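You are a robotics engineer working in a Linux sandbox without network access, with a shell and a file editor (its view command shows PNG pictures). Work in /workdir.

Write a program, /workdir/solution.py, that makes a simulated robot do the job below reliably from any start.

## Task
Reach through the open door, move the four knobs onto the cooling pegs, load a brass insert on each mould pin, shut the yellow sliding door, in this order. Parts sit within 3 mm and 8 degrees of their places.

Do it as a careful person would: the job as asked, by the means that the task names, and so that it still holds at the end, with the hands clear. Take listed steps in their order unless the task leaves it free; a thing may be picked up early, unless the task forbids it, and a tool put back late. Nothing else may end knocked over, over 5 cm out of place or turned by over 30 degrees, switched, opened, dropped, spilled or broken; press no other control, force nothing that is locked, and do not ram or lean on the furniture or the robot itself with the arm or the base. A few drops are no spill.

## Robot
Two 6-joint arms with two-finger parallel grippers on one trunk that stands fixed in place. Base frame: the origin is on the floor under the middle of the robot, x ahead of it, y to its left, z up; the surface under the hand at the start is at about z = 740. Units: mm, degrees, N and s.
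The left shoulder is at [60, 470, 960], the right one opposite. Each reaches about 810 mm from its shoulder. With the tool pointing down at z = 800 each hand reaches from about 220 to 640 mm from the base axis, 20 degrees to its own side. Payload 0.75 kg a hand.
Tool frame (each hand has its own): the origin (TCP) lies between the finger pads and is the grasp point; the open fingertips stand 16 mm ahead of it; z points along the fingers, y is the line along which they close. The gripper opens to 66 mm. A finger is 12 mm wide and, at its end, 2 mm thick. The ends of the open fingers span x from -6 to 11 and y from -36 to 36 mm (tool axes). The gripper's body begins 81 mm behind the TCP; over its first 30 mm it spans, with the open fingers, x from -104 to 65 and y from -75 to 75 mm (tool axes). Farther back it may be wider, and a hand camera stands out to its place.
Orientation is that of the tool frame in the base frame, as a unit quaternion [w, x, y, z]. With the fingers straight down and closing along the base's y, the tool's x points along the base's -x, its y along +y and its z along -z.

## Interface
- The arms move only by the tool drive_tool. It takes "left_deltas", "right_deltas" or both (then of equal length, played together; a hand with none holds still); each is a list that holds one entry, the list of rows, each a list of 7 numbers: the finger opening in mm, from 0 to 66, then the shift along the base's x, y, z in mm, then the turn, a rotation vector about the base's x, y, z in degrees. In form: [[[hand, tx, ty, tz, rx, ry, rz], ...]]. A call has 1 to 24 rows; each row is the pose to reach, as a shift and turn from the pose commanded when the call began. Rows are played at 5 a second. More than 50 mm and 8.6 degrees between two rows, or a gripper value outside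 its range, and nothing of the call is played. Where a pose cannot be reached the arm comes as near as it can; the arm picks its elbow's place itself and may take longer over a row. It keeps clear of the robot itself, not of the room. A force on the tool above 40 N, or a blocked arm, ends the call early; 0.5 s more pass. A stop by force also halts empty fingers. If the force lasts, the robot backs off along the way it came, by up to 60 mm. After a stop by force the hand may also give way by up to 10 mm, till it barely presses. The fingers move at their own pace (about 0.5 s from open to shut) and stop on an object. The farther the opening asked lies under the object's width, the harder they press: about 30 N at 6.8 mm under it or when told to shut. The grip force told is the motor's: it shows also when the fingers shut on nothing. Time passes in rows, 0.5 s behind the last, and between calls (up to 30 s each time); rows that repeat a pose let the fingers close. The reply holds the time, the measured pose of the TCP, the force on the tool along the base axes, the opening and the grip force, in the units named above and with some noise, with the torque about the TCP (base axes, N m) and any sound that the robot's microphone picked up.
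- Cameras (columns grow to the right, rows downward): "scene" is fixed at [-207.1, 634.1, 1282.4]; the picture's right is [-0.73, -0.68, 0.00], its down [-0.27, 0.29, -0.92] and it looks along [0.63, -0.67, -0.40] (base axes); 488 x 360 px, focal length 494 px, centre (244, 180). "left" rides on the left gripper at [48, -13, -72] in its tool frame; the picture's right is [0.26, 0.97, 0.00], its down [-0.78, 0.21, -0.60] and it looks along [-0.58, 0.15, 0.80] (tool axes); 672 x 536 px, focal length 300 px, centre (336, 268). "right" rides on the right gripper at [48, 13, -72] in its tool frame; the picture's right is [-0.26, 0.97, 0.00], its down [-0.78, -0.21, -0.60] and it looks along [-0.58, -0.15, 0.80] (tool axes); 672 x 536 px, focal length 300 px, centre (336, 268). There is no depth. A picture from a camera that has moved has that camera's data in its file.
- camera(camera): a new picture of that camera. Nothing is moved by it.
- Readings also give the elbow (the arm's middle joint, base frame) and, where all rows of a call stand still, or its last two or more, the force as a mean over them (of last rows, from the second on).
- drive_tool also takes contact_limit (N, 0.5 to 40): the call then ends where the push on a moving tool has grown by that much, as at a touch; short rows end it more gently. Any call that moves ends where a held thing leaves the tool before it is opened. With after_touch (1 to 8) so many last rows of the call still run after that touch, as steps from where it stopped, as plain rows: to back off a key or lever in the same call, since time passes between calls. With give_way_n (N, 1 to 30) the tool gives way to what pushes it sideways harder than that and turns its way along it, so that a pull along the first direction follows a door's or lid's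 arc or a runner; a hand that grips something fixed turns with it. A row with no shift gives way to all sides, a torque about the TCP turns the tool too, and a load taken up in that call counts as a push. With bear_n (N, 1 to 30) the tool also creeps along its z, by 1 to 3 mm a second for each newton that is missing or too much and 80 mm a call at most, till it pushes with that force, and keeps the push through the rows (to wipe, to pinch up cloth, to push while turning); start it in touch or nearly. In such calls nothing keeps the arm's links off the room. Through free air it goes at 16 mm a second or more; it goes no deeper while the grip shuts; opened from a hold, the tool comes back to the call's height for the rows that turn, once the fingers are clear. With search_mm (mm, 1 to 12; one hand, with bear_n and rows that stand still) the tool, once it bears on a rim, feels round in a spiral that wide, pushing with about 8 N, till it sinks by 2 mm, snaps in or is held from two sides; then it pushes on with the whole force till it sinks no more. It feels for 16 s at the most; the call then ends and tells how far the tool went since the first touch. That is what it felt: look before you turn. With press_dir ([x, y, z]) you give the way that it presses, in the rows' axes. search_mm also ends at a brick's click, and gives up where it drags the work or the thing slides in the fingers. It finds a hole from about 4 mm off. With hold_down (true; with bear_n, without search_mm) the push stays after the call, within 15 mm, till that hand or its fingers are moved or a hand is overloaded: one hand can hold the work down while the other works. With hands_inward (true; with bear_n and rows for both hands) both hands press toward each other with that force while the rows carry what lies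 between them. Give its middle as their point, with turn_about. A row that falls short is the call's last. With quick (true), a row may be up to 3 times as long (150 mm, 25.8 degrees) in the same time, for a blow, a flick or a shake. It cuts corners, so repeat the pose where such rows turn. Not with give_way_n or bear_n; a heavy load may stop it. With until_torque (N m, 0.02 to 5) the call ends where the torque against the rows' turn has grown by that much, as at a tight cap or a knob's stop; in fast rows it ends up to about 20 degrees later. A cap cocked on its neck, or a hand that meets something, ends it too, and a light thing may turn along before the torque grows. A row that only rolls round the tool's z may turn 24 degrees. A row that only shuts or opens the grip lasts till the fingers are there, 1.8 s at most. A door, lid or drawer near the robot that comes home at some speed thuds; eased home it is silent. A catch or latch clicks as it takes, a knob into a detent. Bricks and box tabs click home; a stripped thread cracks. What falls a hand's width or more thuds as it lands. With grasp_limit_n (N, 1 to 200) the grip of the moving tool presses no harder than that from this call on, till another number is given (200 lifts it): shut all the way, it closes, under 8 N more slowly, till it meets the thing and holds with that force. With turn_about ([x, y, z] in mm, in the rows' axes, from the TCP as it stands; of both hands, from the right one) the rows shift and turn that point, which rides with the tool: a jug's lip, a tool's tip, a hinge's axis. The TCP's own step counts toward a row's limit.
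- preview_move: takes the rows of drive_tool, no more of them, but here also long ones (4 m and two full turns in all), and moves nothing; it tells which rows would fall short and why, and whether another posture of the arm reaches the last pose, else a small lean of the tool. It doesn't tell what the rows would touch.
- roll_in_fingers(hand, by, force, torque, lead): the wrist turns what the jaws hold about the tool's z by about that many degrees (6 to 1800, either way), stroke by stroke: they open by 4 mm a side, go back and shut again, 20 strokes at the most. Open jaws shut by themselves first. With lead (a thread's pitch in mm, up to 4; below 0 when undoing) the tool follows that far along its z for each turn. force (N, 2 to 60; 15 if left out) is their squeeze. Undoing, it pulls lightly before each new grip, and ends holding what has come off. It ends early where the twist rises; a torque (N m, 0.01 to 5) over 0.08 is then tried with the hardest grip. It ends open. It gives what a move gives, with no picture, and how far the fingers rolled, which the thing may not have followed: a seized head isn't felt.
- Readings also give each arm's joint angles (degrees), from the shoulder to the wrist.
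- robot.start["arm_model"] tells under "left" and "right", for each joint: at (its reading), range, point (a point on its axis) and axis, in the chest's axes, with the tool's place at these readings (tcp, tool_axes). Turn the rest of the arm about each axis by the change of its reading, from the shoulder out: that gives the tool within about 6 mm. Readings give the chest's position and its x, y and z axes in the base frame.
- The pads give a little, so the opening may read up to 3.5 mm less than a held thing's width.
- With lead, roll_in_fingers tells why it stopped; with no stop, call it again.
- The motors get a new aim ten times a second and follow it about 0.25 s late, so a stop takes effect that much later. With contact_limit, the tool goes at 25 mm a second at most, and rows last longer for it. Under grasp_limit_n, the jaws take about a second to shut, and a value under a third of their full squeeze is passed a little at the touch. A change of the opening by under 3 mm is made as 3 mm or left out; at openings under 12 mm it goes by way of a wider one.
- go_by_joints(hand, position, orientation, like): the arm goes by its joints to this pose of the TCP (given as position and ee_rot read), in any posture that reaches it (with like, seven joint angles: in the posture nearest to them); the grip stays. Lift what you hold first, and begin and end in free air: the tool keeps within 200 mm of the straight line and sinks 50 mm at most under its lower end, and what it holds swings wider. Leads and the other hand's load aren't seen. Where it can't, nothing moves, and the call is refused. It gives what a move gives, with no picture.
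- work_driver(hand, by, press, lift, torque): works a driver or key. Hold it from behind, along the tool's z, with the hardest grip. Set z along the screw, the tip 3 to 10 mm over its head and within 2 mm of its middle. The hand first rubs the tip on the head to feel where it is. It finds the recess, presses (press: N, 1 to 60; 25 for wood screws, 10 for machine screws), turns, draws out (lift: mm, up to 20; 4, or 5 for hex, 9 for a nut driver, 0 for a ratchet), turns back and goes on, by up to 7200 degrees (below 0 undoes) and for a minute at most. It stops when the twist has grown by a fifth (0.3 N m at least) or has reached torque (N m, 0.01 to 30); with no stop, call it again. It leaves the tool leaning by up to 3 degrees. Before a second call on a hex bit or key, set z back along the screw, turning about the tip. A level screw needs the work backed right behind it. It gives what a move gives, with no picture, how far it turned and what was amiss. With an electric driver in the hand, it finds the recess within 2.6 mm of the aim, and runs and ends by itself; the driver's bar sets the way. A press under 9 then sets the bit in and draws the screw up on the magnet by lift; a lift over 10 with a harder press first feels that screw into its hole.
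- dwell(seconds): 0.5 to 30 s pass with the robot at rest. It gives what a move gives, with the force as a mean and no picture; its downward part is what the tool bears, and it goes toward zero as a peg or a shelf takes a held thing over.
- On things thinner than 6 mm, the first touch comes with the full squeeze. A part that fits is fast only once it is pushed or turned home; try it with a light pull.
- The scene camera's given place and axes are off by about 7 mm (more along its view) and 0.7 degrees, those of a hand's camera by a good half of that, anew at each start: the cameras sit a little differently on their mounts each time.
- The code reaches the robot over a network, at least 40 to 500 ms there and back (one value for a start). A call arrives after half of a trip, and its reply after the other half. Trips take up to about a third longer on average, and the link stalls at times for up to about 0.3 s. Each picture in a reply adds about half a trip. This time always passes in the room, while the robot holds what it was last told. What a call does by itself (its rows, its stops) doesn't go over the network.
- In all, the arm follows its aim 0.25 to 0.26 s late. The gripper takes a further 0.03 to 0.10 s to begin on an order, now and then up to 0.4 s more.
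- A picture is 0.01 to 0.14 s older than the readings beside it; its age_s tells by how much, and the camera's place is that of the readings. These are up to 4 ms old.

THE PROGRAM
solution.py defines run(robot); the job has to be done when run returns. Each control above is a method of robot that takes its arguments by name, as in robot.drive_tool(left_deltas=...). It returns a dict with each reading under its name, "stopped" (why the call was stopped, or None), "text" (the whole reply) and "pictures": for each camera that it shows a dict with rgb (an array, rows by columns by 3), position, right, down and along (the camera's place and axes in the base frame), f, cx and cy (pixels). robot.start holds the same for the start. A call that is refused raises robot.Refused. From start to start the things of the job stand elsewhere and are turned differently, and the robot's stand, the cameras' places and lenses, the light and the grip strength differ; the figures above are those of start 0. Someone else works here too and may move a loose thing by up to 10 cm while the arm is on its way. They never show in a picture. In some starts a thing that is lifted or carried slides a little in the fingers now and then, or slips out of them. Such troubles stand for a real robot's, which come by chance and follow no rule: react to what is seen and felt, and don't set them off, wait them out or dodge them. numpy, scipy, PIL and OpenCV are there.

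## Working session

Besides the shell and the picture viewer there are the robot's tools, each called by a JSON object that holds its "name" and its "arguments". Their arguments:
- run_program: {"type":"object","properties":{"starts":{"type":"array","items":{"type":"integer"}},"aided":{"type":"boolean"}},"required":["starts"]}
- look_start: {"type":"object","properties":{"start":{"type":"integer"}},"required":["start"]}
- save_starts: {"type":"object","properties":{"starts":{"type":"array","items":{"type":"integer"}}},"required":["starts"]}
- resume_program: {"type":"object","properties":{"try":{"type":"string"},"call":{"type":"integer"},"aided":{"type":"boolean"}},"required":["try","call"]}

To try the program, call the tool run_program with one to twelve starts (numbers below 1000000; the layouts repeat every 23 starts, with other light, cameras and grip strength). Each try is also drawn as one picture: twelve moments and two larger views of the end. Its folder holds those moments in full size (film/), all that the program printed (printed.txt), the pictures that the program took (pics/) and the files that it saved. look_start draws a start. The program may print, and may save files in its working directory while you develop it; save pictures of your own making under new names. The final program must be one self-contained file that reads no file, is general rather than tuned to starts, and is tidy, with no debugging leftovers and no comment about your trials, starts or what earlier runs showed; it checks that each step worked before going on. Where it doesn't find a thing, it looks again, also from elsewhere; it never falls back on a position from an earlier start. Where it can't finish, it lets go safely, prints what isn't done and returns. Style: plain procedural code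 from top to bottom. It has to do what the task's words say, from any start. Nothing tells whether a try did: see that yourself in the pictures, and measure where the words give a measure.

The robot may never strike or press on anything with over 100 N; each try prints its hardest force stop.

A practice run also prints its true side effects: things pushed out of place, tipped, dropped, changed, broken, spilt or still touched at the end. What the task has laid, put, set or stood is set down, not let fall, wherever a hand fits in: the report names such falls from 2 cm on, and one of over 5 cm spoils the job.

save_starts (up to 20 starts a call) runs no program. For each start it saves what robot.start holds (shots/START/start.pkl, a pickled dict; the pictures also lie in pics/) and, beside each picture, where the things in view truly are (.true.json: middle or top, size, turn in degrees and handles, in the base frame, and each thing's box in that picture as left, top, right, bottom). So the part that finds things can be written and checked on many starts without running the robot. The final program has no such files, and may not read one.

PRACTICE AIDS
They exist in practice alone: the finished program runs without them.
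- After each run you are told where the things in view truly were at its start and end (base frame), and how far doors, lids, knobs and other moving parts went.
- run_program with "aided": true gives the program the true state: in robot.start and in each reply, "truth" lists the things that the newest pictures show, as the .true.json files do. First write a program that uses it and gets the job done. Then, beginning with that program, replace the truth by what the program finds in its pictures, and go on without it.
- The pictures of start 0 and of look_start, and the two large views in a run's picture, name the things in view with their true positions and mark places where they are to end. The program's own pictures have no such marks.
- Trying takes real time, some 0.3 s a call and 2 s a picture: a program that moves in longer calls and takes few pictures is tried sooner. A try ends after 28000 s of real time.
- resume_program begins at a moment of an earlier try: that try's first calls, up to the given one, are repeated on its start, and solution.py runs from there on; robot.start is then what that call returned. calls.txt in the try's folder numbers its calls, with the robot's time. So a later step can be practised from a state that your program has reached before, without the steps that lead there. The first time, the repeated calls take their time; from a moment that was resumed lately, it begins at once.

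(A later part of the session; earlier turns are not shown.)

```bash
cd /workdir && cat src/p2.py
```

```text
# ---------------------------------------------------------------------------------------------
# Finding the knobs and inserts
# ---------------------------------------------------------------------------------------------
def grid(xs, ys):
    return np.stack(np.meshgrid(xs, ys), axis=-1).reshape(-1, 2)


def resting_height(kind, axis):
    """How far above the floor the middle of a part lies."""
    return max(r * np.hypot(axis[0], axis[1]) - h * axis[2] for r, h in kind.rings)


def postures(kind, odd=False):
    """The axes with which a part can rest: standing, lying, on its head and, if odd ones are asked
    for, on its chamfer or propped against something."""
    (foot, low), (top, high) = kind.rings[:2]
    turns = about(2, np.arange(0, 360, 15))
    on_side = turns @ unit(np.array([high - low, 0.0, top - foot]))
    axes = [UP, *on_side[:12]] if kind.reversible else [UP, *on_side, -UP]
    return axes + [axis for tilt in kind.odd_tilts if odd for axis in turns @ about(1, tilt) @ UP]


def likeness(view, kind):
    """For each pixel from 0 to 1, how much its surroundings have the colour of such a part."""
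    red, green, blue = np.log(view.rgb + 10).transpose(2, 0, 1)
    if kind is INSERT:
        alike = (green - blue > 0.33) & (green - blue < 1.4) & (red - green > 0.04)
    else:
        alike = (np.abs(red - blue) < 0.25) & (green > np.log(45))
    return cv2.blur(alike.astype(np.float32), (7, 7))


def coloured_like(view, kind, centres):
    """At which of these places the picture has the colour of such a part."""
    beside = np.outer([-0.55, 0, 0.55], kind.radius * view.camera.axes[:, 0])[:, None]
    return sample(view.likeness[kind.name], project(view.camera, centres + beside)).mean(0) > 0.15


def grain_of(view):
    """For each pixel, the way in which the brightness changes round it: the cosine and sine of
    twice its angle, times how clearly it does."""
    down, right = np.gradient(np.log(view.rgb @ BRIGHT + 10).astype(np.float32))
    right, down = np.array([right, down]) * np.minimum(1, 0.04 / (np.hypot(right, down) + 1e-6))
    sums = cv2.GaussianBlur(np.dstack([right ** 2 - down ** 2, 2 * right * down, right ** 2 + down ** 2]), (0, 0), 2)
    return sums[..., :2] / (sums[..., 2:] + 1e-4)


def part_outlines(camera, kind, centre, axis):
    """A part's outline and, where it shows, an insert's bore or the brass in a knob's underside,
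    each as colour, points and normals."""
    corners = np.concatenate([circle(centre + h * axis, axis, r) for r, h in kind.rings])
    outlines = [(kind.colour, *round_outline(camera, corners, 60))]
    facing = unit(camera.position - centre) @ axis
    if kind is INSERT and abs(facing) > 0.25:
        bore = circle(centre + np.sign(facing) * BORE_END * axis, axis, BORE_RADIUS)
        outlines.append((-REDDISH, *round_outline(camera, bore, 24)))
    if kind is KNOB and facing < -0.25:
        outlines.append((BRASS, *round_outline(camera, circle(centre - kind.half * axis, axis, INSERT.radius), 24)))
    return outlines


def well_placed(view, points):
    """Which points the camera sees from near enough and from well above."""
    sight = points - view.camera.position
    distance = np.linalg.norm(sight, axis=-1)
    return (distance < 480) & (sight @ view.camera.axes[:, 2] > 35) & (-sight[..., 2] > 0.4 * distance)


def resting_on(world, kind, spots, axis):
    """The middles of parts that rest on these spots with this axis."""
    return np.column_stack([spots[:, :2], floor_under(world, spots) + resting_height(kind, axis)])


def grain_scores(view, centres, axis, rings):
    """How well the picture's grain runs along the flutes of a knob at each of these places, taken
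    on the near side of these rings."""
    side = unit(np.cross(axis, centres - view.camera.position))
    turn = np.linspace(-0.9, 0.9, 5)[:, None, None]
    radial = np.sin(turn) * side + np.cos(turn) * np.cross(axis, side)
    points = centres + np.array([h * axis + r * radial for r, h in rings])
    pixels = project(view.camera, points)
    x, y = np.moveaxis(unit(project(view.camera, points + axis - 0.13 * radial) - pixels), -1, 0)
    grain = sample(view.grain, pixels)
    return np.mean((grain[..., 0] * (y * y - x * x) - grain[..., 1] * 2 * x * y) * in_picture(view, points), (0, 1))


def rough_scores(view, kind, centres, axis):
    """How well the picture shows a part with this axis at each of these places."""
    camera = view.camera
    scores = np.full(len(centres), -1.0)
    near = coloured_like(view, kind, centres) | ~in_picture(view, centres)
    if near.any():
        sight = centres[near] - camera.position
        first = unit(np.cross(sight, camera.axes[:, 0]))
        turn = np.linspace(0, 2 * np.pi, 20, endpoint=False)[:, None, None]
        outward = np.cos(turn) * first + np.sin(turn) * unit(np.cross(sight, first))
        radial = unit(outward - (outward @ axis)[..., None] * axis)
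        rims = np.array([h * axis + r * radial for r, h in kind.rings])
        farthest = np.argmax(np.sum(rims * outward, axis=-1), axis=0)
        points = centres[near] + np.take_along_axis(rims, farthest[None, ..., None], 0)[0]
        normals = unit(project(camera, points + outward) - project(camera, points))
        match, shown = outline_match(view, points, normals, kind.colour, 2.5)
        scores[near] = np.sum(match * shown, axis=0) / np.maximum(shown.sum(0), 14)
        if kind is KNOB:
            brass = project(camera, centres[near] + circle(-kind.half * axis, axis, 6.2, 6)[:, None])
            scores[near] += (grain_scores(view, centres[near], axis, FLUTED[::2])
                             + sample(view.likeness[INSERT.name], brass).mean(0) * (unit(sight) @ axis > 0.25))
    return scores


def fluting(view, centre, axis):
    """Up to 1, how well the brightness round the wall of a knob repeats from flute to flute while
    the end that shows is free of them."""
    radial = circle(np.zeros(3), axis, 1.0, 8 * FLUTES)
    wall = centre + np.array([h * axis + r * radial for r, h in FLUTED])
    facing = np.sum((radial + 0.13 * axis) * unit(view.camera.position - wall[2]), axis=1)
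    shade = np.log(sample(view.rgb, project(view.camera, wall)) @ BRIGHT + 10).mean(0)
    ripple = np.clip(shade - np.mean([np.roll(shade, k) for k in range(-4, 4)], axis=0), -0.15, 0.15)
    ripple *= np.clip(facing / 0.3, 0, 1) * in_picture(view, wall).all(0)
    end = np.clip(2.5 * unit(view.camera.position - centre) @ axis, -1, 1)
    stray = grain_scores(view, centre[None], axis, [(r, np.sign(end) * KNOB.half) for r in (10, 13)])[0]
    return ripple @ np.roll(ripple, 8) / (ripple @ ripple + 0.01) - abs(end) * max(stray, 0)


def fit_part(view, obstacles, kind, centre, axis, spread, reaches):
    """Fit a part to a view, from a guess with the covariance of its shift and turn. The score
    tells how well it fits and shown how much of it is in sight, both from 0 to 1."""
    camera = view.camera
    per_mm = view.f / np.linalg.norm(centre - camera.position)
    estimate, cov = np.zeros(6), spread
    for reach in reaches:
        turn = rotation(estimate[3:])
        outlines = part_outlines(camera, kind, centre + estimate[:3], turn @ axis)
        points, normals = (np.concatenate([o[k] for o in outlines]) for k in (1, 2))
        reach = max(2.0, reach * per_mm)
        edges, found = (np.concatenate(column) for column in zip(
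            *(find_edges(view, project(camera, p), n, colour, reach) for colour, p, n in outlines)))
        shown = in_picture(view, points) & in_sight(view.camera.position, obstacles, points)
        offsets = (points - centre - estimate[:3]) @ turn
        bore = found & shown & (np.arange(len(points)) >= 60)

        def misses(x):
            # A bore's edge may show anywhere on its chamfer, so its size is left free within that.
            pixels = project(camera, centre + x[:3] + offsets @ rotation(x[3:]).T)
            off = np.sum((pixels - edges) * normals, axis=1)
            if bore.sum() > 16:
                off[bore] -= np.clip(off[bore].mean(), -0.7 * per_mm, 0.3 * per_mm)
            return off[found & shown] / 2.0

        estimate, cov = fit_step(misses, estimate, np.zeros(6), spread, reach / 4)
    match = np.concatenate([outline_match(view, p, n, colour, 2.0)[0] for colour, p, n in outlines])
    close = np.zeros(len(points))
    close[found & shown] = np.exp(-(2.0 * misses(estimate) / (0.7 + 0.4 * per_mm)) ** 2)
    merit = np.where(match > 0, match * (0.3 + 0.7 * close), match) * shown
    centre, axis = centre + estimate[:3], rotation(estimate[3:]) @ axis
    inside = centre + 0.55 * (points[:60] - centre)[shown[:60]]
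    alike = sample(view.likeness[kind.name], project(camera, inside)).sum() / max(len(inside), 1)
    score = merit[:60].sum() / max(shown[:60].sum(), 30)
    score += merit[60:].sum() / 48 + (fluting(view, centre, axis) if kind is KNOB else 0.0)
    return SimpleNamespace(kind=kind, centre=centre, axis=axis, cov=cov, shown=shown[:60].mean(),
                           score=score * min(1.0, alike / 0.4), distance=view.f / per_mm, doubt=0)


def resting_spread(axis):
    """The covariance of a guess at a part that rests on a level surface or leans on something."""
    if 0.25 < abs(axis[2]) < 0.98:
        return np.diag(np.square([3.0, 3.0, 1.5, 7.0, 7.0, 7.0]))
    return np.diag(np.square([3.0, 3.0, 0.3, 0.5, 0.5, 0.5 if abs(axis[2]) > 0.9 else 12.0]))


def best_fit(world, view, obstacles, kind, near, axes):
    """The place where a point appears, and the posture among these, that fit the view best."""
    steps = np.linspace(-1, 1, 9) * (3 + kind.radius / 3)
    sight, floor = near - view.camera.position, floor_under(world, near)
    guesses = []
    for axis in axes:
        farther = np.clip(floor + resting_height(kind, axis) - near[2], -10, 10) / sight[2]
        centres = resting_on(world, kind, (near + farther * sight)[:2] + grid(steps, steps), axis)
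        scores = rough_scores(view, kind, centres, axis)
        guesses.append((scores.max() + (abs(axis[2]) > 0.98) * 9, centres[np.argmax(scores)], axis))
    guesses = sorted(guesses, key=lambda guess: -guess[0])[:3 + len(axes) // 20]
    fits = [fit_part(view, obstacles, kind, centre, axis, resting_spread(axis), (2.5, 1.5, 1.0))
            for _, centre, axis in guesses]
    for fit in fits:
        # A part that leans toward the camera looks much like one that stands, the more if it is half hidden.
        fit.score -= (0.25 < fit.axis[2] < 0.98) * (1.2 - fit.shown)
    return max(fits, key=lambda fit: fit.score * min(1.0, fit.shown + 0.25) + 0.1 * fit.axis[2])


def convincing(fit):
    """Whether a fit is good enough to believe in; the more of it is hidden, the better it has to be."""
    return fit.shown > 0.45 and fit.score > fit.kind.sure + 1.5 * max(0.8 - fit.shown, 0)


def parts_of(world, kind):
    return [part for part in world.parts if part.kind is kind]


def forget(world, part):
    """A part is no longer where it was; it has to be searched for, beginning there."""
    world.parts = [other for other in world.parts if other is not part]
    world.lost_at, world.searched = part.centre, False


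def in_the_way(world, view, without=(), keep_free=False):
    """The obstacles that may hide something from a view, with what its own hand holds."""
    held = view.arm.held
    extra = [part_cone(held, 1.5)] if held and not among(held, without) else []
    return solids(world, without, extra, keep_free)


def check_part(world, view, part):
    """Measure a known part anew if the view shows it well; doubt it if it isn't there."""
    distance = np.linalg.norm(part.centre - view.camera.position)
    points = part_outlines(view.camera, part.kind, part.centre, part.axis)[0][1]
    if not well_placed(view, part.centre) or in_picture(view, points).mean() < 0.5:
        return
    obstacles = in_the_way(world, view, (part, "pins"))
    shown = np.mean(in_picture(view, points) & in_sight(view.camera.position, obstacles, points))
    if shown < (0.5 if distance < 150 else 0.7):
        return
    fit = best_fit(world, view, obstacles, part.kind, part.centre, [part.axis])
    if fit.score < part.kind.sure or not standing(part):
        other = best_fit(world, view, obstacles, part.kind, part.centre,
                         postures(part.kind, part.kind.name in world.lost))
        fit = other if convincing(other) and other.score > fit.score else fit
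    if fit.score > part.kind.likely:
        moved = np.linalg.norm(fit.centre - part.centre) > 5 and fit.score > part.kind.sure
        if moved or distance < max(150, 1.2 * part.distance):
            vars(part).update(vars(fit), view=view)
        part.doubt = 0
    elif shown > 0.75:
        part.doubt += 1


def find_parts(world, view, kind, spots, axes):
    """Add the parts of a kind that the view shows on these spots and that aren't known yet."""
    spots = placed(world.state, "machine", np.pad(spots, ((0, 0), (0, 1))))[:, :2]
    centres = np.column_stack([spots, floor_under(world, spots) + kind.half])
    hopeful = well_placed(view, centres) & in_picture(view, centres) & coloured_like(view, kind, centres)
    obstacles, centres = in_the_way(world, view, ("pins",)), centres[hopeful]
    centres = centres[distance_to(obstacles, centres + UP * kind.radius) > 0.6 * kind.radius]
    centres = np.array([resting_on(world, kind, centres, axis) for axis in axes])
    scores = np.array([rough_scores(view, kind, row, axis) for row, axis in zip(centres, axes)])
    best = (scores > 0.4) & (scores == scores.max(0))
    centres, scores = centres[best], scores[best]
    scores *= in_sight(view.camera.position, obstacles, centres + UP * kind.half)
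    for _ in range(14):
        if not scores.any():
            break
        guess = centres[np.argmax(scores)]
        fit = best_fit(world, view, in_the_way(world, view, ("pins",)), kind, guess, axes)
        rivals = [part for part in world.parts
                  if np.linalg.norm(fit.centre - part.centre) < 0.85 * (kind.radius + part.kind.radius)]
        if convincing(fit) and all(part.kind.radius < kind.radius for part in rivals):
            fit.view = view
            world.parts.append(fit)
            for part in rivals:
                forget(world, part)
        scores[np.linalg.norm(centres - guess, axis=1) < kind.radius * (1.7 if fit.score > kind.sure else 0.8)] = 0


def measure_held(world, view):
    """Measure how the held part sits between the fingers; it may have slid, most likely down."""
    arm, part = view.arm, view.arm.held
    position, axes = view.camera.tool
    centre, axis = position + axes @ arm.grip[0], axes @ arm.grip[1]
    whole = SimpleNamespace(**{**vars(view), "free": np.ones_like(view.free)})
    obstacles = in_the_way(world, view, (part, "pins"))
    frame = np.column_stack([unit(np.cross(axes[:, 1], UP)), axes[:, 1], UP])

    def unlikeliness(centres, tilted):
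        return (np.linalg.norm((centres - centre) @ frame / [30, 10, 150], axis=-1)
                + np.abs((centres - centre) @ unit(centre - view.camera.position)) / 60
                + angle_between(tilted, axis) / 150)

    def fit_from(centre, axis, spread):
        spread = block_diag(frame, frame) * spread
        return fit_part(whole, obstacles, part.kind, centre, axis, spread @ spread.T, (1.5, 1.0, 0.7))

    centres = centre + grid(np.arange(-9, 9.1, 1.0), np.arange(-18, 9.1, 0.75)) @ frame[:, ::2].T
    guesses = []
    for tilted in rotation(np.outer(range(-45, 46, 9), axes[:, 1])) @ axis:
        scores = rough_scores(whole, part.kind, centres, tilted) - unlikeliness(centres, tilted)
        guesses.append((scores.max(), centres[np.argmax(scores)], tilted))
    fits = [fit_from(centre, axis, (0.6, 0.7, 1.0, 1.0, 2.0, 1.0))]
    fits += [fit_from(*guess[1:], (1.0, 0.7, 2.0, 1.0, 4.0, 1.0))
             for guess in sorted(guesses, key=lambda guess: -guess[0])[:3]]
    fit = max(fits, key=lambda fit: fit.score - unlikeliness(fit.centre, fit.axis))
    vars(part).update(vars(fit), view=view)
    arm.grip = (fit.centre - position) @ axes, fit.axis @ axes


def locate(world, view):
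    """Fit the equipment to a view, allowing for greater errors of the arm if need be. True if it
    fits; a view that doesn't changes nothing."""
    state, cov = world.state, world.cov
    for doubt in (0.0, 1.0):
        joints = np.arange(view.arm.index, view.arm.index + 6)
        world.cov[joints, joints] += doubt * np.square([0.3, 0.4, 0.4, 1.0, 1.0, 1.0])
        view.support = measure_place(world, view)
        fitting, shown = np.sum(list(view.support.values()), axis=0)
        if fitting >= 0.45 * shown:
            return True
        world.state, world.cov = state, cov
    return False


def study(world, view):
    """Take from a view all that it tells about the equipment and the parts."""
    origin, axes = frame_pose(world.state, "machine")
    if not locate(world, view):
        raise Setback("the picture does not match the machine")
    for part in world.parts:
        part.centre = placed(world.state, "machine", (part.centre - origin) @ axes)
    view.likeness, view.grain = {kind.name: likeness(view, kind) for kind in (KNOB, INSERT)}, grain_of(view)
    if view.arm.held:
        measure_held(world, view)
    for part in sorted(world.parts, key=lambda p: np.linalg.norm(p.centre - view.camera.position)):
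        if not among(part, [arm.held for arm in world.arms]):
            check_part(world, view, part)
    for part in world.parts:
        if part.doubt >= 2:
            forget(world, part)
    if len(parts_of(world, KNOB)) < 4:
        spots = np.vstack([grid(range(-60, 61, 3), range(-81, 82, 3)), np.array(PINS["cooling"])[:, :2]])
        find_parts(world, view, KNOB, spots, [UP])
    if len(parts_of(world, KNOB)) < 4 and KNOB.name in world.lost:
        find_parts(world, view, KNOB, grid(range(-276, 200, 5), range(-500, 600, 5)), postures(KNOB, True))
    find_parts(world, view, INSERT, grid(range(-276, 200, 3), range(-500, 600, 3)),
               postures(INSERT, len(parts_of(world, INSERT)) < 4 and INSERT.name in world.lost))
```

```bash
cd /workdir && cat src/p5.py
```

```text
# ---------------------------------------------------------------------------------------------
# Looking round
# ---------------------------------------------------------------------------------------------
def inspect(world, spot):
    """Take a picture of a point (base frame) from 200 mm or more, with the arm that best can.
    Returns the view, or None if there is no good one."""
    attitudes = hand_attitude(YAWS[::2, None], np.arange(-10.0, 41.0, 10.0)).reshape(-1, 3, 3)
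    choices = []
    for arm, farther in product(world.arms, (0.0, 1.0)):
        positions = spot - attitudes @ (np.array([24.0, 0.0, 135.0]) + farther * np.array([-8, 0, 70]))
        costs = pose_costs(world, arm, solids(world), positions, attitudes, 130.0, (-15.0, 0.0))
        eyes = positions + attitudes @ arm.mount[0]
        costs += ((angle_between(eyes - spot, UP) - 22) / 15) ** 2 + 0.7 * arm.parked + 3 * farther
        hidden = distance_to(solids(world, world.parts, keep_free=False),
                             np.linspace(spot + 25 * UP, eyes, 25)).min(0) < 3
        best = np.argmin(np.where(hidden, np.inf, costs))
        choices.append((np.inf if hidden[best] else costs[best], arm, positions[best], attitudes[best]))
    cost, arm, position, attitude = cheapest(choices)
    if cost == np.inf:
        return None
    travel(world, arm, position, attitude, 66.0)
    try:
        return look(world, arm)
    except Setback:
        return None


def well_supported(view, frame, least):
    fitting, shown = view.support[frame]
    return fitting >= least and fitting > 0.55 * shown


def fit_machine(world, views):
    """Find the cameras' mounts and the machine in these views, which take turns between the
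    hands. True if the machine fits them."""
    if not all([measure_mount(world, views[k::2]) for k in range(2)]):
        return False
    for view in views:
        measure_attitude(world, view)
    for view in views:
        set_camera(world, view)
    search_frame(world, views, "machine", np.arange(400, 601, 50), np.arange(-250, 251, 50), 50)
    views = [view for view in views if locate(world, view)]
    for view in views:
        study(world, view)
    return sum(well_supported(view, "machine", 40) for view in views) >= 2


def find_machine(world):
    """Draw the hands back from the machine and turn them till their pictures show where it is."""
    views = [new_view(arm, world.robot.start["pictures"][arm.name]) for arm in world.arms]
    prior = world.cov
    for x, yaw, lean in ((245, 50, 0), (225, 20, -12), (215, 70, 0), (205, -10, -8), (230, 35, 10)):
        world.state, world.cov, world.parts = np.zeros(len(prior)), prior.copy(), []
        try:
            for arm in world.arms:
                position, axes = forward(arm, arm.q)
                position[0] = x
                go(world, arm, inverse(arm, position, axes))
                go(world, arm, inverse(arm, position, hand_attitude(-arm.side * yaw, lean)))
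            views += [take_view(world, arm) for arm in world.arms]
            if fit_machine(world, views):
                return
        except Setback as trouble:
            print(f"Setback: {trouble}.")
    raise GiveUp("the machine was not found")


def missing(world):
    return [kind for kind in (KNOB, INSERT) if len(parts_of(world, kind)) < 4]


def search(world):
    """Look from place after place till all the parts are known, nearest to the last loss first."""
    spots = [(-160, y, TABLE_Z) for y in (300, 150, 0, -200, 430, -380)]
    spots += [(-10, y, 780) for y in (145, -145)] + [(110, 0, 835), (-270, 150, 740), (-270, -150, 740)]
    spots.insert(0 if among(KNOB, missing(world)) else 4, (0, 0, MOULD_Z))
    if door_aside(world):
        spots = [(x, y, TABLE_Z) for x, y in ((-35, 260), (-10, 400), (80, 280), (-140, 250), (-140, 50))]
    spots = list(placed(world.state, "machine", spots))
    if world.lost_at is not None:
        spots.insert(0, np.append(world.lost_at[:2], floor_under(world, world.lost_at)))
        spots.sort(key=lambda spot: np.linalg.norm((spot - world.lost_at)[:2]))
    world.searched = True
    for spot in spots:
        if missing(world):
            inspect(world, spot)
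            world.lost |= {KNOB.name} if among(KNOB, missing(world)) else set()
    if missing(world):
        world.lost.add(missing(world)[0].name)
        world.setbacks += 2
        raise Setback(f"not all {missing(world)[0].name}s were found")


def look_again(world, parts):
    """Look at each of these parts anew, and forget those that don't show. Where one lies in the
    room kept for the leaflet, the leaflet must stand farther back."""
    for part in parts:
        part.view, part.distance = None, np.inf
    for part in parts:
        before = part.centre
        if part.view is None:
            inspect(world, part.centre)
        x, y, _ = in_machine(world, part.centre)
        if part.view is None:
            forget(world, part)
        elif y < LEAFLET_ROOM[0][1][1] and np.linalg.norm(part.centre - before) < 5:
            back = x + part.kind.radius + 8 - LEAFLET_ROOM[0][0][0]
            world.leaflet_back = max(world.leaflet_back, min(back, 115.0))


# ---------------------------------------------------------------------------------------------
# Taking a part and setting it down
# ---------------------------------------------------------------------------------------------
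def roomy_grip(world, arm, part, attitude, top):
    """The set of the fingers and the grip point, moved a little if that gives them more room."""
    shifts = np.pad(grid(np.linspace(-1, 1, 5), np.linspace(-1, 1, 5)), ((0, 0), (0, 1)))
    choices = []
    for fingers in finger_sets(world, part):
        points = grip_point(part, top) + fingers.slack * shifts + fingers.rise * UP
        lowest = points - attitude @ fingers.pad + (fingers.rises[0] - 1) * UP
        room = clearance(arm, solids(world, [part]), inverse(arm, lowest, attitude), fingers.opening)
        costs = fingers.cost + room_cost(np.minimum(room, 4.5)) + 1.6 * np.linalg.norm(shifts, axis=1)
        choices.append((costs.min(), fingers, points[costs.argmin()]))
    return cheapest(choices)[1:]


def reach_round(world, arm, point, fingers, allowed):
    """Bring the open fingers down to a point or till they bear on something, which may keep them
    off it by as much as allowed."""
    def remaining():
        position, axes = tool_pose(world, arm)
        return point - position - axes @ fingers.pad

    out = way_out(tool_pose(world, arm)[1], fingers.slant)
    for _ in range(14):
        miss = remaining()
        aside = miss - miss[2] * out
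        if np.linalg.norm(aside) < 1.3 and abs(miss[2]) < 1.6:
            break
        nudge(world, arm, aside + out * max(miss[2], -7.0 if np.linalg.norm(aside) < 3.5 else -1.0))
        if np.linalg.norm(remaining() - miss) < 0.6 and np.linalg.norm(arm.force) > 15:
            relax(world, arm)
            break
    if np.linalg.norm(remaining()) > allowed:
        raise Setback("the fingers do not get round the part")


def pick(world, arm, part, attitude, top):
    kind, planned, axis = part.kind, part.centre, part.axis

    def over(height):
        return point - attitude @ fingers.pad + height * way_out(attitude, fingers.slant)

    fingers, point = roomy_grip(world, arm, part, attitude, top)
    travel(world, arm, over(HOVER), attitude, fingers.opening)
    part.distance = np.inf
    if look(world, arm) is not part.view:
        look_again(world, [part])
        raise Setback(f"the {kind.name} is not where it was")
    sense = np.sign(part.axis @ axis) if kind.reversible else 1.0
    if np.linalg.norm(part.centre - planned) > 6 or angle_between(sense * part.axis, axis) > 12:
        raise Setback(f"the {kind.name} lies otherwise than it seemed")
    if lying(part):
        turn = about(2, np.degrees(np.cross(axis, sense * part.axis)[2]))
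        attitude, top = turn @ attitude, turn @ top
    fingers, point = roomy_grip(world, arm, part, attitude, top)
    arm.opening = fingers.opening
    glide(world, arm, over(18.0), attitude)
    reach_round(world, arm, point, fingers, 9.0)
    look(world, arm)
    set_fingers(world, arm, 2 * kind.radius + 4)
    reach_round(world, arm, point, fingers, 4.0)
    position, axes = tool_pose(world, arm)
    set_fingers(world, arm, 0.0)
    if not kind.gaps[0] < arm.gap < kind.gaps[1]:
        raise Setback(f"the fingers missed the {kind.name}")
    by_ends = abs(top @ axes[:, 1]) > 0.7
    arm.held = part
    arm.grip = ((part.centre - position) @ axes * [1, 0, 1],
                unit(top @ axes * ([0, 1, 0] if by_ends else [1, 0, 1])))
    carry_along(world, arm)
    glide(world, arm, position + HOVER * way_out(axes, fingers.slant), axes)
    look(world, arm)


def held_miss(world, arm, target):
    """The shift that would bring the held part to rest on a target."""
    part = arm.held
    to_middle = part.axis * part.kind.half if standing(part) else UP * resting_height(part.kind, part.axis)
    return placed(world.state, *target) + to_middle - part.centre


def tilted_to(attitudes, held_axis, tilt):
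    """These attitudes, each turned by as little as gives the held part this tilt."""
    axes = attitudes @ held_axis
    return rotation(unit(np.cross(UP, axes)) * (tilt - angle_between(axes, UP))[..., None]) @ attitudes


def put_costs(world, arm, target, attitudes):
    """What it costs to bring the held part, or the fingertips if they are lower, down on a target
    with each of these attitudes, which all give it one tilt."""
    empty = SimpleNamespace(**{**vars(arm), "held": None})
    tips = np.max((arm.grip[0] - hand_spheres(empty, arm.gap)[0][:12]) @ attitudes[:, 2].T, axis=0)
    heights = np.maximum(resting_height(arm.held.kind, attitudes[0] @ arm.grip[1]), tips)
    positions = placed(world.state, *target) + np.outer(heights, UP) - attitudes @ arm.grip[0]
    costs = pose_costs(world, empty, solids(world), positions, attitudes, arm.gap + RELEASE)
    return costs + (angle_between(attitudes[..., 2], -UP) / 40) ** 2


def put_attitude(world, arm, target, tilt):
    """The cost and the attitude of the best way to set the held part down with this tilt. A part
    is laid down so that it can be stood up next."""
    kind, foot = arm.held.kind, placed(world.state, *target)
    attitudes = hand_attitude(YAWS[:, None], LEANS).reshape(-1, 3, 3)
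    errors = np.abs(angle_between(attitudes @ arm.grip[1], UP) - tilt)
    if errors.min() > 10:
        return np.inf, None
    attitudes = tilted_to(attitudes[errors < errors.min() + 1], arm.grip[1], tilt)
    costs = put_costs(world, arm, target, attitudes)
    if 45 < tilt < 135 and costs.min() < np.inf:
        costs += np.interp(heading_of(attitudes @ arm.grip[1]), YAWS,
                           np.minimum(raising_costs(world, kind, foot), 60), period=360)
    return costs.min(), attitudes[costs.argmin()]


def choose_target(world, arm, wanted):
    """Where and how to set the held part down: upright on the wanted target if it can still go
    there, else on another pin or a free spot, else on its side or head. Returns the target, the
    attitude and the part's tilt."""
    kind = arm.held.kind
    spots = free_spots(world, kind)
    pins = open_pins(world, kind) if kind is world.turn_of else []
    for tilt, targets in ((0.0, pins + spots), (angle_between(postures(kind)[1], UP), spots), (180.0, spots)):
        choices = []
        for target in targets:
            cost, attitude = put_attitude(world, arm, target, tilt)
            cost += 0 if target == wanted else 6 if target in pins else 25
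            choices.append((cost, target, attitude, tilt))
        if cheapest(choices)[0] < np.inf:
            return cheapest(choices)[1:]
    raise Setback(f"there is no place for the {kind.name}")


def lower(world, arm, target, pin, unloaded):
    """Lower the held part over a pin of this height till it is down or bears on something, which
    shows as an upward force above the unloaded reading."""
    stalls, lined_up = 0, 0
    for _ in range(40):
        miss = held_miss(world, arm, target)
        height, aside = -miss[2], np.linalg.norm(miss[:2])
        if height < 1.0 or stalls >= (2 if height < 4 else 4) or arm.force[2] - unloaded > 8:
            break
        drop = min(3.0 if height > pin - 1 else 4.0, height + 1)
        if height < pin - 4 or not pin:
            miss[:2] = 0
        elif height > pin + 5:
            drop = min(8.0, height - pin - 3)
        elif aside > 0.9 + 0.1 * lined_up and height > pin + 0.5:
            drop, lined_up = height - pin - 3, lined_up + 1
        nudge(world, arm, np.append(miss[:2], -drop))
        stalls = stalls + 1 if drop >= 2 and height + held_miss(world, arm, target)[2] < 0.8 else 0


def seat(world, arm, target, pin):
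    """Lower the held part onto its target. Where it stays on the pin's tip, it bears on that
    lightly and circles till it sinks."""
    unloaded = arm.force[2]
    lower(world, arm, target, pin, unloaded)
    if pin and -held_miss(world, arm, target)[2] > pin - 5:
        relax(world, arm)
        play(world, arm, [arm.command] * 3, bear_n=6.0, search_mm=5.0, press_dir=[0.0, 0.0, -1.0])
        arm.command = arm.q.copy()
        lower(world, arm, target, 0.0, unloaded)
    relax(world, arm)


def put(world, arm, wanted):
    part = arm.held
    target, attitude, tilt = choose_target(world, arm, wanted)
    pin, planned = PIN_HEIGHT.get(target[0], 0.0), put_costs(world, arm, target, attitude[None])[0]

    def above(axes, height):
        rest = resting_height(part.kind, axes @ arm.grip[1])
        return placed(world.state, *target) + UP * (rest + height) - axes @ arm.grip[0]

    travel(world, arm, above(attitude, HOVER + 6), attitude, 0.0)
    look(world, arm)
    if parts_near(world, part.kind, placed(world.state, *target), 3):
        raise Setback(f"something is in the {part.kind.name}'s place")
    for _ in range(4):
        attitude = tilted_to(tool_pose(world, arm)[1], arm.grip[1], tilt)
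        if (abs(angle_between(part.axis, UP) - tilt) > 20
                or put_costs(world, arm, target, attitude[None])[0] > planned + 6):
            raise Setback(f"the {part.kind.name} has turned in the fingers")
        glide(world, arm, above(attitude, pin + 13), attitude)
        look(world, arm)
        seat(world, arm, target, pin)
        look(world, arm)
        miss = held_miss(world, arm, target)
        if (miss[2] > -7 and np.linalg.norm(miss[:2]) < (5 if pin else 20)
                and abs(angle_between(part.axis, UP) - tilt) < 14):
            break
        lift(world, arm, max(pin + 10 + miss[2], 5.0))
    else:
        raise Setback(f"the {part.kind.name} does not go down")
    let_go(world, arm)
    world.detours = 0 if pin else world.detours + 1
    if look(world, arm) is not part.view:
        look_again(world, [part])


def let_go(world, arm):
    part, arm.held = arm.held, None
    part.distance = np.inf
    part.axis = min(postures(part.kind), key=lambda axis: angle_between(axis, part.axis))
    set_fingers(world, arm, min(arm.gap + RELEASE, 66.0))
    lift(world, arm, HOVER)


def recover(world, trouble):
    """After a setback: note what was dropped, and bring the working hand up into free air."""
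    print(f"Setback: {trouble}.")
    world.setbacks += 1
    for arm in (arm for arm in world.arms if not arm.parked):
        relax(world, arm)
        if arm.held and arm.gap < arm.held.kind.gaps[0]:
            forget(world, arm.held)
            world.lost.add(arm.held.kind.name)
            arm.held = None
        if arm.held is None and arm.opening == 0:
            set_fingers(world, arm, np.clip(arm.gap + RELEASE, 20.0, 66.0))
        position, axes = tool_pose(world, arm)
        ends = np.array([position + rise * way_out(axes, slant) for slant in ((0.0,) if arm.held else (0.0, SLANT))
                         for rise in range(0, 41, 10)])
        best = np.argmax(np.minimum(clearance(arm, solids(world), inverse(arm, ends, axes), arm.gap), 10))
        if best:
            with suppress(Setback):
                glide(world, arm, ends[best], axes)


def all_seated(world, kind):
    return len({seated_on(world, part) for part in parts_of(world, kind)} - {None}) == 4


def confirm(world, kind):
    """Look at the parts of a kind once more; True if each shows on its pin."""
    for part in parts_of(world, kind):
        part.view, part.distance = None, np.inf
    inspect(world, pin_places(world, kind.goal).mean(0))
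    look_again(world, [part for part in parts_of(world, kind) if part.view is None])
    return all_seated(world, kind)


def move_parts(world, kind):
    """Bring the four parts of a kind onto their pins, and see that they are there."""
    world.turn_of, world.setbacks, target = kind, 0, None
    for _ in range(80):
        holding = [arm for arm in world.arms if arm.held]
        try:
            if holding:
                put(world, holding[0], target)
                world.setbacks = max(world.setbacks - 2, 0)
            elif abs(door_gap(world) - world.door_goal) > 10:
                move_door(world, world.door_goal)
            elif all_seated(world, kind) and not door_aside(world):
                if confirm(world, kind):
                    return
            elif missing(world) and not world.searched:
                search(world)
            elif not loose_parts(world, kind):
                world.door_goal = DOOR_WIDE if door_aside(world) else DOOR_AJAR
                world.searched, world.lost_at = False, None
            else:
                job = next_job(world, kind)
                if job[0] == np.inf:
                    look_again(world, loose_parts(world, kind))
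                    raise Setback(f"no {kind.name} can be reached")
                _, arm, part, attitude, top, target = job
                pick(world, arm, part, attitude, top)
        except Setback as trouble:
            recover(world, trouble)
            if world.setbacks > 14:
                break
    raise GiveUp(f"not all {kind.name}s are on their pins")


# ---------------------------------------------------------------------------------------------
# The door
# ---------------------------------------------------------------------------------------------
def door_way(world, goal):
    """The direction in which the door slides to come to this gap."""
    return np.sign(goal - door_gap(world)) * frame_pose(world.state, "door")[1][:, 1]


def handle_pose(world, axes):
    """Where the TCP is when it holds the handle."""
    return placed(world.state, "door", HANDLE) - axes @ HANDLE_GRIP


def door_job(world, goal):
    """The arm and attitude that can slide the door farthest toward a gap, and how far that is."""
    slides = np.linspace(0, abs(goal - door_gap(world)) + 10, 14)
    moving, fixed = solids(world, ["handle"]), solids(world, DOOR_BOXES)
    jobs = []
    for arm, yaw, lean in product(world.arms, np.arange(-70, 71, 10), np.arange(30, 81, 10)):
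        axes = hand_attitude(yaw, lean)
        joints = inverse(arm, handle_pose(world, axes) + np.outer(slides, door_way(world, goal)), axes)
        before = inverse(arm, handle_pose(world, axes) - np.outer([0, 30, 60], axes[:, 2]), axes)
        if reachable(before).all() and clearance(arm, moving, before, 50.0).min() > 7:
            good = reachable(joints) & (clearance(arm, fixed, joints, 50.0) > 15)
            good &= np.abs(np.diff(joints, axis=0, prepend=joints[:1])).max(1) < 30
            count = int(np.cumprod(good).sum())
            if count > 2:
                cost = posture_cost(joints[:count]).max() + (yaw / 45) ** 2 + len(slides) - count
                cost += 8 * (count < len(slides)) + 0.7 * world.setbacks * world.random.random()
                jobs.append((cost, arm, axes, slides[count - 1] - 10))
    if not jobs:
        raise Setback("the door's handle cannot be reached")
    return cheapest(jobs)[1:]


def push_door(world, arm, goal):
    """Slide the gripped door to this gap or till it goes no farther; ease it home till it clicks."""
    along, sense = door_way(world, goal), np.sign(goal - door_gap(world))
    stalls, world.clicked = 0, False
    for _ in range(40):
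        rest, latched = sense * (goal - door_gap(world)), world.clicked
        if rest < 3 or stalls >= 3 or (stalls and -arm.force @ along > 20) or arm.gap < 5:
            break
        to_home = door_gap(world) if sense < 0 else np.inf
        easing = to_home < 35
        step = min(rest, 4.0 - 2 * latched) if easing else min(rest, to_home - 25, 100.0)
        position, axes = tool_pose(world, arm)
        glide(world, arm, position + step * along, axes, pace=2.0 if easing else 8.0)
        gone = (tool_pose(world, arm)[0] - position) @ along
        world.state[frame_slice("door").start + 1] += sense * gone
        stalls = stalls + 1 if gone < 1.0 else 0
        if easing and latched:
            break
        if not easing:
            relax(world, arm)


def move_door(world, goal):
    """Slide the door by its handle toward a gap. True if the pictures then show where it stands."""
    arm, axes, reach = door_job(world, goal)
    travel(world, arm, handle_pose(world, axes) - 60 * axes[:, 2], axes, 50.0)
    look(world, arm)
    try:
        glide(world, arm, handle_pose(world, axes) - 25 * axes[:, 2], axes)
        glide(world, arm, handle_pose(world, axes), axes)
        for _ in range(2):
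            nudge(world, arm, handle_pose(world, axes) - tool_pose(world, arm)[0])
        set_fingers(world, arm, 0.0)
        if not HANDLE_RADIUS < arm.gap < 2 * HANDLE_RADIUS + 6:
            raise Setback("the fingers missed the handle")
        push_door(world, arm, np.clip(goal, door_gap(world) - reach, door_gap(world) + reach))
    finally:
        world.cov[frame_slice("door"), frame_slice("door")] += np.diag([0.0, 8.0 ** 2, 0.0])
        relax(world, arm)
        set_fingers(world, arm, 50.0)
        position, axes = tool_pose(world, arm)
        glide(world, arm, position - 60 * axes[:, 2], axes)
    views = [look(world, arm), inspect(world, placed(world.state, "door", (-120.0, 195.6, 760.0)))]
    spread = np.sqrt(world.cov.diagonal()[frame_slice("door")][1])
    return spread < 1.5 and any(view and well_supported(view, "door", 20) for view in views)


def shut_door(world):
    world.setbacks = 0
    for _ in range(8):
        try:
            if move_door(world, DOOR_HOME) and door_gap(world) < 3:
                return
        except Setback as trouble:
            recover(world, trouble)
    raise GiveUp("the door is not shut")


# ---------------------------------------------------------------------------------------------
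# The job
# ---------------------------------------------------------------------------------------------
def set_down(world, arm):
    """Put what a hand holds on a free spot or, failing that, straight down."""
    with suppress(Setback):
        put(world, arm, None)
    if arm.held:
        foot = np.append(arm.held.centre[:2], floor_under(world, arm.held.centre))
        with suppress(Setback):
            lower(world, arm, ("machine", in_machine(world, foot)), 0.0, arm.force[2])
        relax(world, arm)
        let_go(world, arm)


def withdraw(world):
    """Let go of everything and take both hands away."""
    for arm in sorted(world.arms, key=lambda arm: arm.parked):
        for _ in range(3):
            try:
                if arm.held:
                    set_down(world, arm)
                if not arm.parked:
                    park(world, arm)
            except Setback as trouble:
                recover(world, trouble)


def run(robot):
    world = new_world(robot)
    try:
        find_machine(world)
    except GiveUp as trouble:
        print(f"Nothing is done: {trouble}.")
        return
    steps = ["the knobs are not all on the cooling pegs", "the inserts are not all on the mould pins",
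             "the door is not shut"]
    try:
        move_parts(world, KNOB)
        steps.pop(0)
        move_parts(world, INSERT)
        move_parts(world, KNOB)
        steps.pop(0)
        shut_door(world)
        steps.pop(0)
    except GiveUp as trouble:
        print(f"Giving up: {trouble}.")
    withdraw(world)
    print("Not done: " + "; ".join(steps) + "." if steps else "Done.")
```

```bash
cd /workdir && sed -n 300,520p src/p1.py
```

```text
def placed(state, frame, points):
    origin, axes = frame_pose(state, frame)
    return origin + np.asarray(points, float) @ axes.T


def in_machine(world, points):
    """Points of the base frame in the machine's."""
    origin, axes = frame_pose(world.state, "machine")
    return (points - origin) @ axes


def door_gap(world):
    return DOOR_TRAVEL + world.state[frame_slice("door")][1]


def true_joints(world, arm):
    return arm.q + world.state[arm.index:arm.index + 6]


def tool_pose(world, arm):
    return forward(arm, true_joints(world, arm))


def camera_at(state, view):
    """The camera of a view, with the errors of this state taken out."""
    errors = state[view.arm.index:view.arm.index + 12]
    position, axes = forward(view.arm, view.q + errors[:6])
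    return SimpleNamespace(position=position + axes @ (view.arm.mount[0] + errors[6:9]),
                           axes=axes @ rotation(errors[9:]) @ view.arm.mount[1],
                           f=view.f, centre=view.centre, tool=(position, axes))


def slopes(function, x):
    """A function's values at x, and their derivatives."""
    now = function(x)
    return now, np.array([(function(x + 0.01 * d) - now) / 0.01 for d in np.eye(len(x))]).T


def fit_step(misses, estimate, prior, prior_cov, scale):
    """One robust Gauss-Newton step. misses(x) gives errors in units of their spread; those over
    scale count less and less. Returns the new estimate and its covariance."""
    now, slope = slopes(misses, estimate)
    stiffness = np.linalg.inv(prior_cov)
    step = np.zeros(len(estimate))
    for _ in range(6):
        weighted = slope.T / (1 + ((now + slope @ step) / scale) ** 2) ** 2
        cov = np.linalg.inv(weighted @ slope + stiffness)
        step = cov @ (stiffness @ (prior - estimate) - weighted @ now)
    return estimate + step, cov


# ---------------------------------------------------------------------------------------------
# Distances to the equipment and the parts
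# ---------------------------------------------------------------------------------------------
def pin_places(world, frame):
    return placed(world.state, frame, PINS[frame])


def among(thing, things):
    return any(thing is other for other in things)


def part_cone(part, grown=0.0):
    kind = part.kind
    return part.centre, part.axis, kind.half + grown, kind.radius + grown, kind.rings[1][0] + grown


def solids(world, without=(), extra=(), keep_free=True):
    """All that stands about, except the named boxes and the given parts: boxes (axes, middle along
    them, half size) and cones (middle, axis, half height, radius at the foot and at the top)."""
    poses = {frame: frame_pose(world.state, frame) for frame in FRAMES}
    boxes = [(poses[frame], low, high) for name, (frame, low, high, _) in BOXES.items()
             if name not in without] + [((np.zeros(3), np.eye(3)), *DECK)]
    if keep_free:
        boxes += [((np.zeros(3), np.eye(3)), DECK[0], np.add(DECK[1], DECK_MARGIN))]
        boxes += [(poses["machine"], np.add(low, (world.leaflet_back, 0, 0)), high)
                  for low, high in LEAFLET_ROOM]
    boxes = [(axes, origin @ axes + np.add(high, low) / 2, np.subtract(high, low) / 2)
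             for (origin, axes), low, high in boxes]
    cones = [(arm.shoulder - 100 * UP, UP, 120, 70, 70) for arm in world.arms] + list(extra)
    cones += [(foot + UP * height / 2, UP, height / 2, PIN_RADIUS, PIN_RADIUS)
              for frame, height in PIN_HEIGHT.items() if "pins" not in without
              for foot in pin_places(world, frame)]
    if "handle" not in without:
        cones += [(placed(world.state, "door", HANDLE), UP, HANDLE_HALF, HANDLE_RADIUS, HANDLE_RADIUS)]
    cones += [part_cone(part) for part in world.parts
              if not among(part, [*without, *(arm.held for arm in world.arms)])]
    return [[np.array(column, np.float32) for column in zip(*rows)] for rows in (boxes, cones)]


def cone_distances(cones, points):
    """Signed distances of points (coordinate, cone, point) from their cones."""
    centres, directions, heights, feet, tops = (column.T[..., None] for column in cones)
    along = ((points - centres) * directions).sum(0)
    radius = feet + (tops - feet) * np.clip(0.5 + along / (2 * heights), 0, 1)
    side = np.sqrt(np.maximum(np.square(points - centres).sum(0) - along ** 2, 0)) - radius
    end = np.abs(along) - heights
    return np.hypot(np.maximum(side, 0), np.maximum(end, 0)) + np.minimum(np.maximum(side, end), 0)


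def distance_to(obstacles, points):
    """Signed distance from each point to the nearest obstacle."""
    (axes, middles, halves), cones = obstacles
    flat = points.reshape(-1, 3).astype(np.float32).T
    out = np.abs(axes.transpose(2, 0, 1) @ flat - middles.T[..., None]) - halves.T[..., None]
    boxes = np.sqrt(np.square(np.maximum(out, 0)).sum(0)) + np.minimum(out.max(0), 0)
    return np.minimum(boxes.min(0), cone_distances(cones, flat[:, None]).min(0)).reshape(points.shape[:-1])


def in_sight(eye, obstacles, points):
    """Which points no obstacle hides from an eye."""
    (axes, middles, halves), cones = obstacles
    length = np.linalg.norm(eye - points, axis=1)
    toward = unit(eye - points)
    faces = np.multiply.outer([-1, 1], halves - 0.7) + middles
    crossings = (faces[:, :, None] - points @ axes) / (toward @ axes + 1e-9)
    enter, leave = crossings.min(0).max(-1), crossings.max(0).min(-1)
    seen = ~np.any(np.maximum(enter, 2.5) < np.minimum(leave, length), axis=0)
    nearest = np.einsum("cnk,nk->cn", cones[0][:, None] - points, toward)
    for share in (-1.0, -0.5, 0.0, 0.5, 1.0):
        gone = np.clip(nearest + share * cones[2][:, None], 2.5, length)
        seen &= cone_distances(cones, points.T[:, None] + gone * toward.T[:, None]).min(0) > -0.7
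    return seen


def floor_under(world, points):
    """Height of the surface that a part at each of these points would rest on."""
    points = np.asarray(points, float)
    height = np.full(points.shape[:-1], TABLE_Z)
    for name in ("sill", "bed", "runners", "slide", "mould", "cooling", "rack"):
        frame, low, high, _ = BOXES[name]
        origin, axes = frame_pose(world.state, frame)
        local = (points[..., :2] - origin[:2]) @ axes[:2, :2]
        over = np.all((local >= low[:2]) & (local <= high[:2]), axis=-1)
        height = np.where(over, np.maximum(height, high[2]), height)
    return np.where(points[..., 0] < DECK[1][0], DECK[1][2], height)


# ---------------------------------------------------------------------------------------------
# Pictures: outlines and the edges found along them
# ---------------------------------------------------------------------------------------------
def new_view(arm, picture):
    axes = picture_axes(picture) @ arm.mount[1].T
    q = joints_near(arm, arm.q, np.array(picture["position"]) - axes @ arm.mount[0], axes)
    rgb = np.asarray(picture["rgb"], np.float32)[..., :3]
    return SimpleNamespace(arm=arm, q=q, gap=arm.gap, f=float(picture["f"]),
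                           centre=np.array([picture["cx"], picture["cy"]], float),
                           rgb=cv2.GaussianBlur(rgb, (0, 0), 0.7))


def project(camera, points):
    local = (points - camera.position) @ camera.axes
    return camera.centre + camera.f * local[..., :2] / np.maximum(local[..., 2:], 1.0)


def rays_through(camera, pixels):
    flat = (pixels - camera.centre) / camera.f
    return unit(np.concatenate([flat, np.ones(flat.shape[:-1] + (1,))], axis=-1) @ camera.axes.T)


def sample(image, pixels, mode=cv2.INTER_LINEAR):
    """The image's values at pixels of any shape."""
    flat = np.clip(pixels.reshape(-1, 2) - 0.5, -9, 9999).astype(np.float32)
    values = cv2.remap(image, np.resize(flat, (len(flat) // 500 + 1, 500, 2)), None, mode,
                       borderMode=cv2.BORDER_REPLICATE)
    return values.reshape(-1, *image.shape[2:])[:len(flat)].reshape(pixels.shape[:-1] + image.shape[2:])


def finger_points(camera, gap, side, points):
    position, axes = camera.tool
    return position + ((points + [0, gap / 2, 0]) * [1, side, 1]) @ axes.T


def set_camera(world, view, rim=3):
    """Give the view its camera as now believed, and mark what the fingers leave free."""
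    view.camera = camera_at(world.state, view)
    free = np.ones(view.rgb.shape[:2], np.uint8)
    for side, piece in product((-1, 1), FINGER_PIECES):
        corners = project(view.camera, finger_points(view.camera, view.gap, side, piece))
        cv2.fillConvexPoly(free, cv2.convexHull(np.round(corners).astype(np.int32)), 0)
    free[[0, -1]] = free[:, [0, -1]] = 0
    view.free = cv2.erode(free, np.ones((2 * rim + 1, 2 * rim + 1), np.uint8))


def in_picture(view, points):
    ahead = (points - view.camera.position) @ view.camera.axes[:, 2] > 20
    return ahead & (sample(view.free, project(view.camera, points), cv2.INTER_NEAREST) > 0)


def circle(centre, axis, radius, count=40):
    turn = np.linspace(0, 2 * np.pi, count, endpoint=False)
    return centre + radius * np.column_stack([np.cos(turn), np.sin(turn)]) @ across(axis)


def round_outline(camera, corners, count):
    """Points along the outline of a convex body, and the outward normals in the picture."""
    pixels = project(camera, corners)
    hull = cv2.convexHull(pixels.astype(np.float32), returnPoints=False)[:, 0]
    hull = np.append(hull, hull[0])
    run = np.append(0, np.cumsum(np.linalg.norm(np.diff(pixels[hull], axis=0), axis=1)))
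    stops = np.linspace(0, run[-1], count, endpoint=False)
    points = np.column_stack([np.interp(stops, run, corners[hull, k]) for k in range(3)])
    pixels = project(camera, points)
    normals = unit(np.roll(pixels, 1, 0) - np.roll(pixels, -1, 0))[:, ::-1] * [1, -1]
    return points, normals * np.sign(np.sum((pixels - pixels.mean(0)) * normals))


def line_outline(camera, start, end, outward, count):
    """Points along a straight edge, and its normals in the picture on the outward side."""
    points = start + np.outer((np.arange(count) + 0.5) / count, end - start)
    pixels = project(camera, points)
    normals = unit(project(camera, points + unit(end - start)) - pixels)[:, ::-1] * [1, -1]
    side = np.sum((project(camera, points + outward) - pixels) * normals, axis=1)
    return points, normals * np.sign(side)[:, None]


def box_outlines(camera, pose, low, high):
    """The edges of a box between a face that the camera sees and one that it doesn't, except at
    the foot of a wall that it only grazes."""
    origin, axes = pose
    eye = (camera.position - origin) @ axes
```

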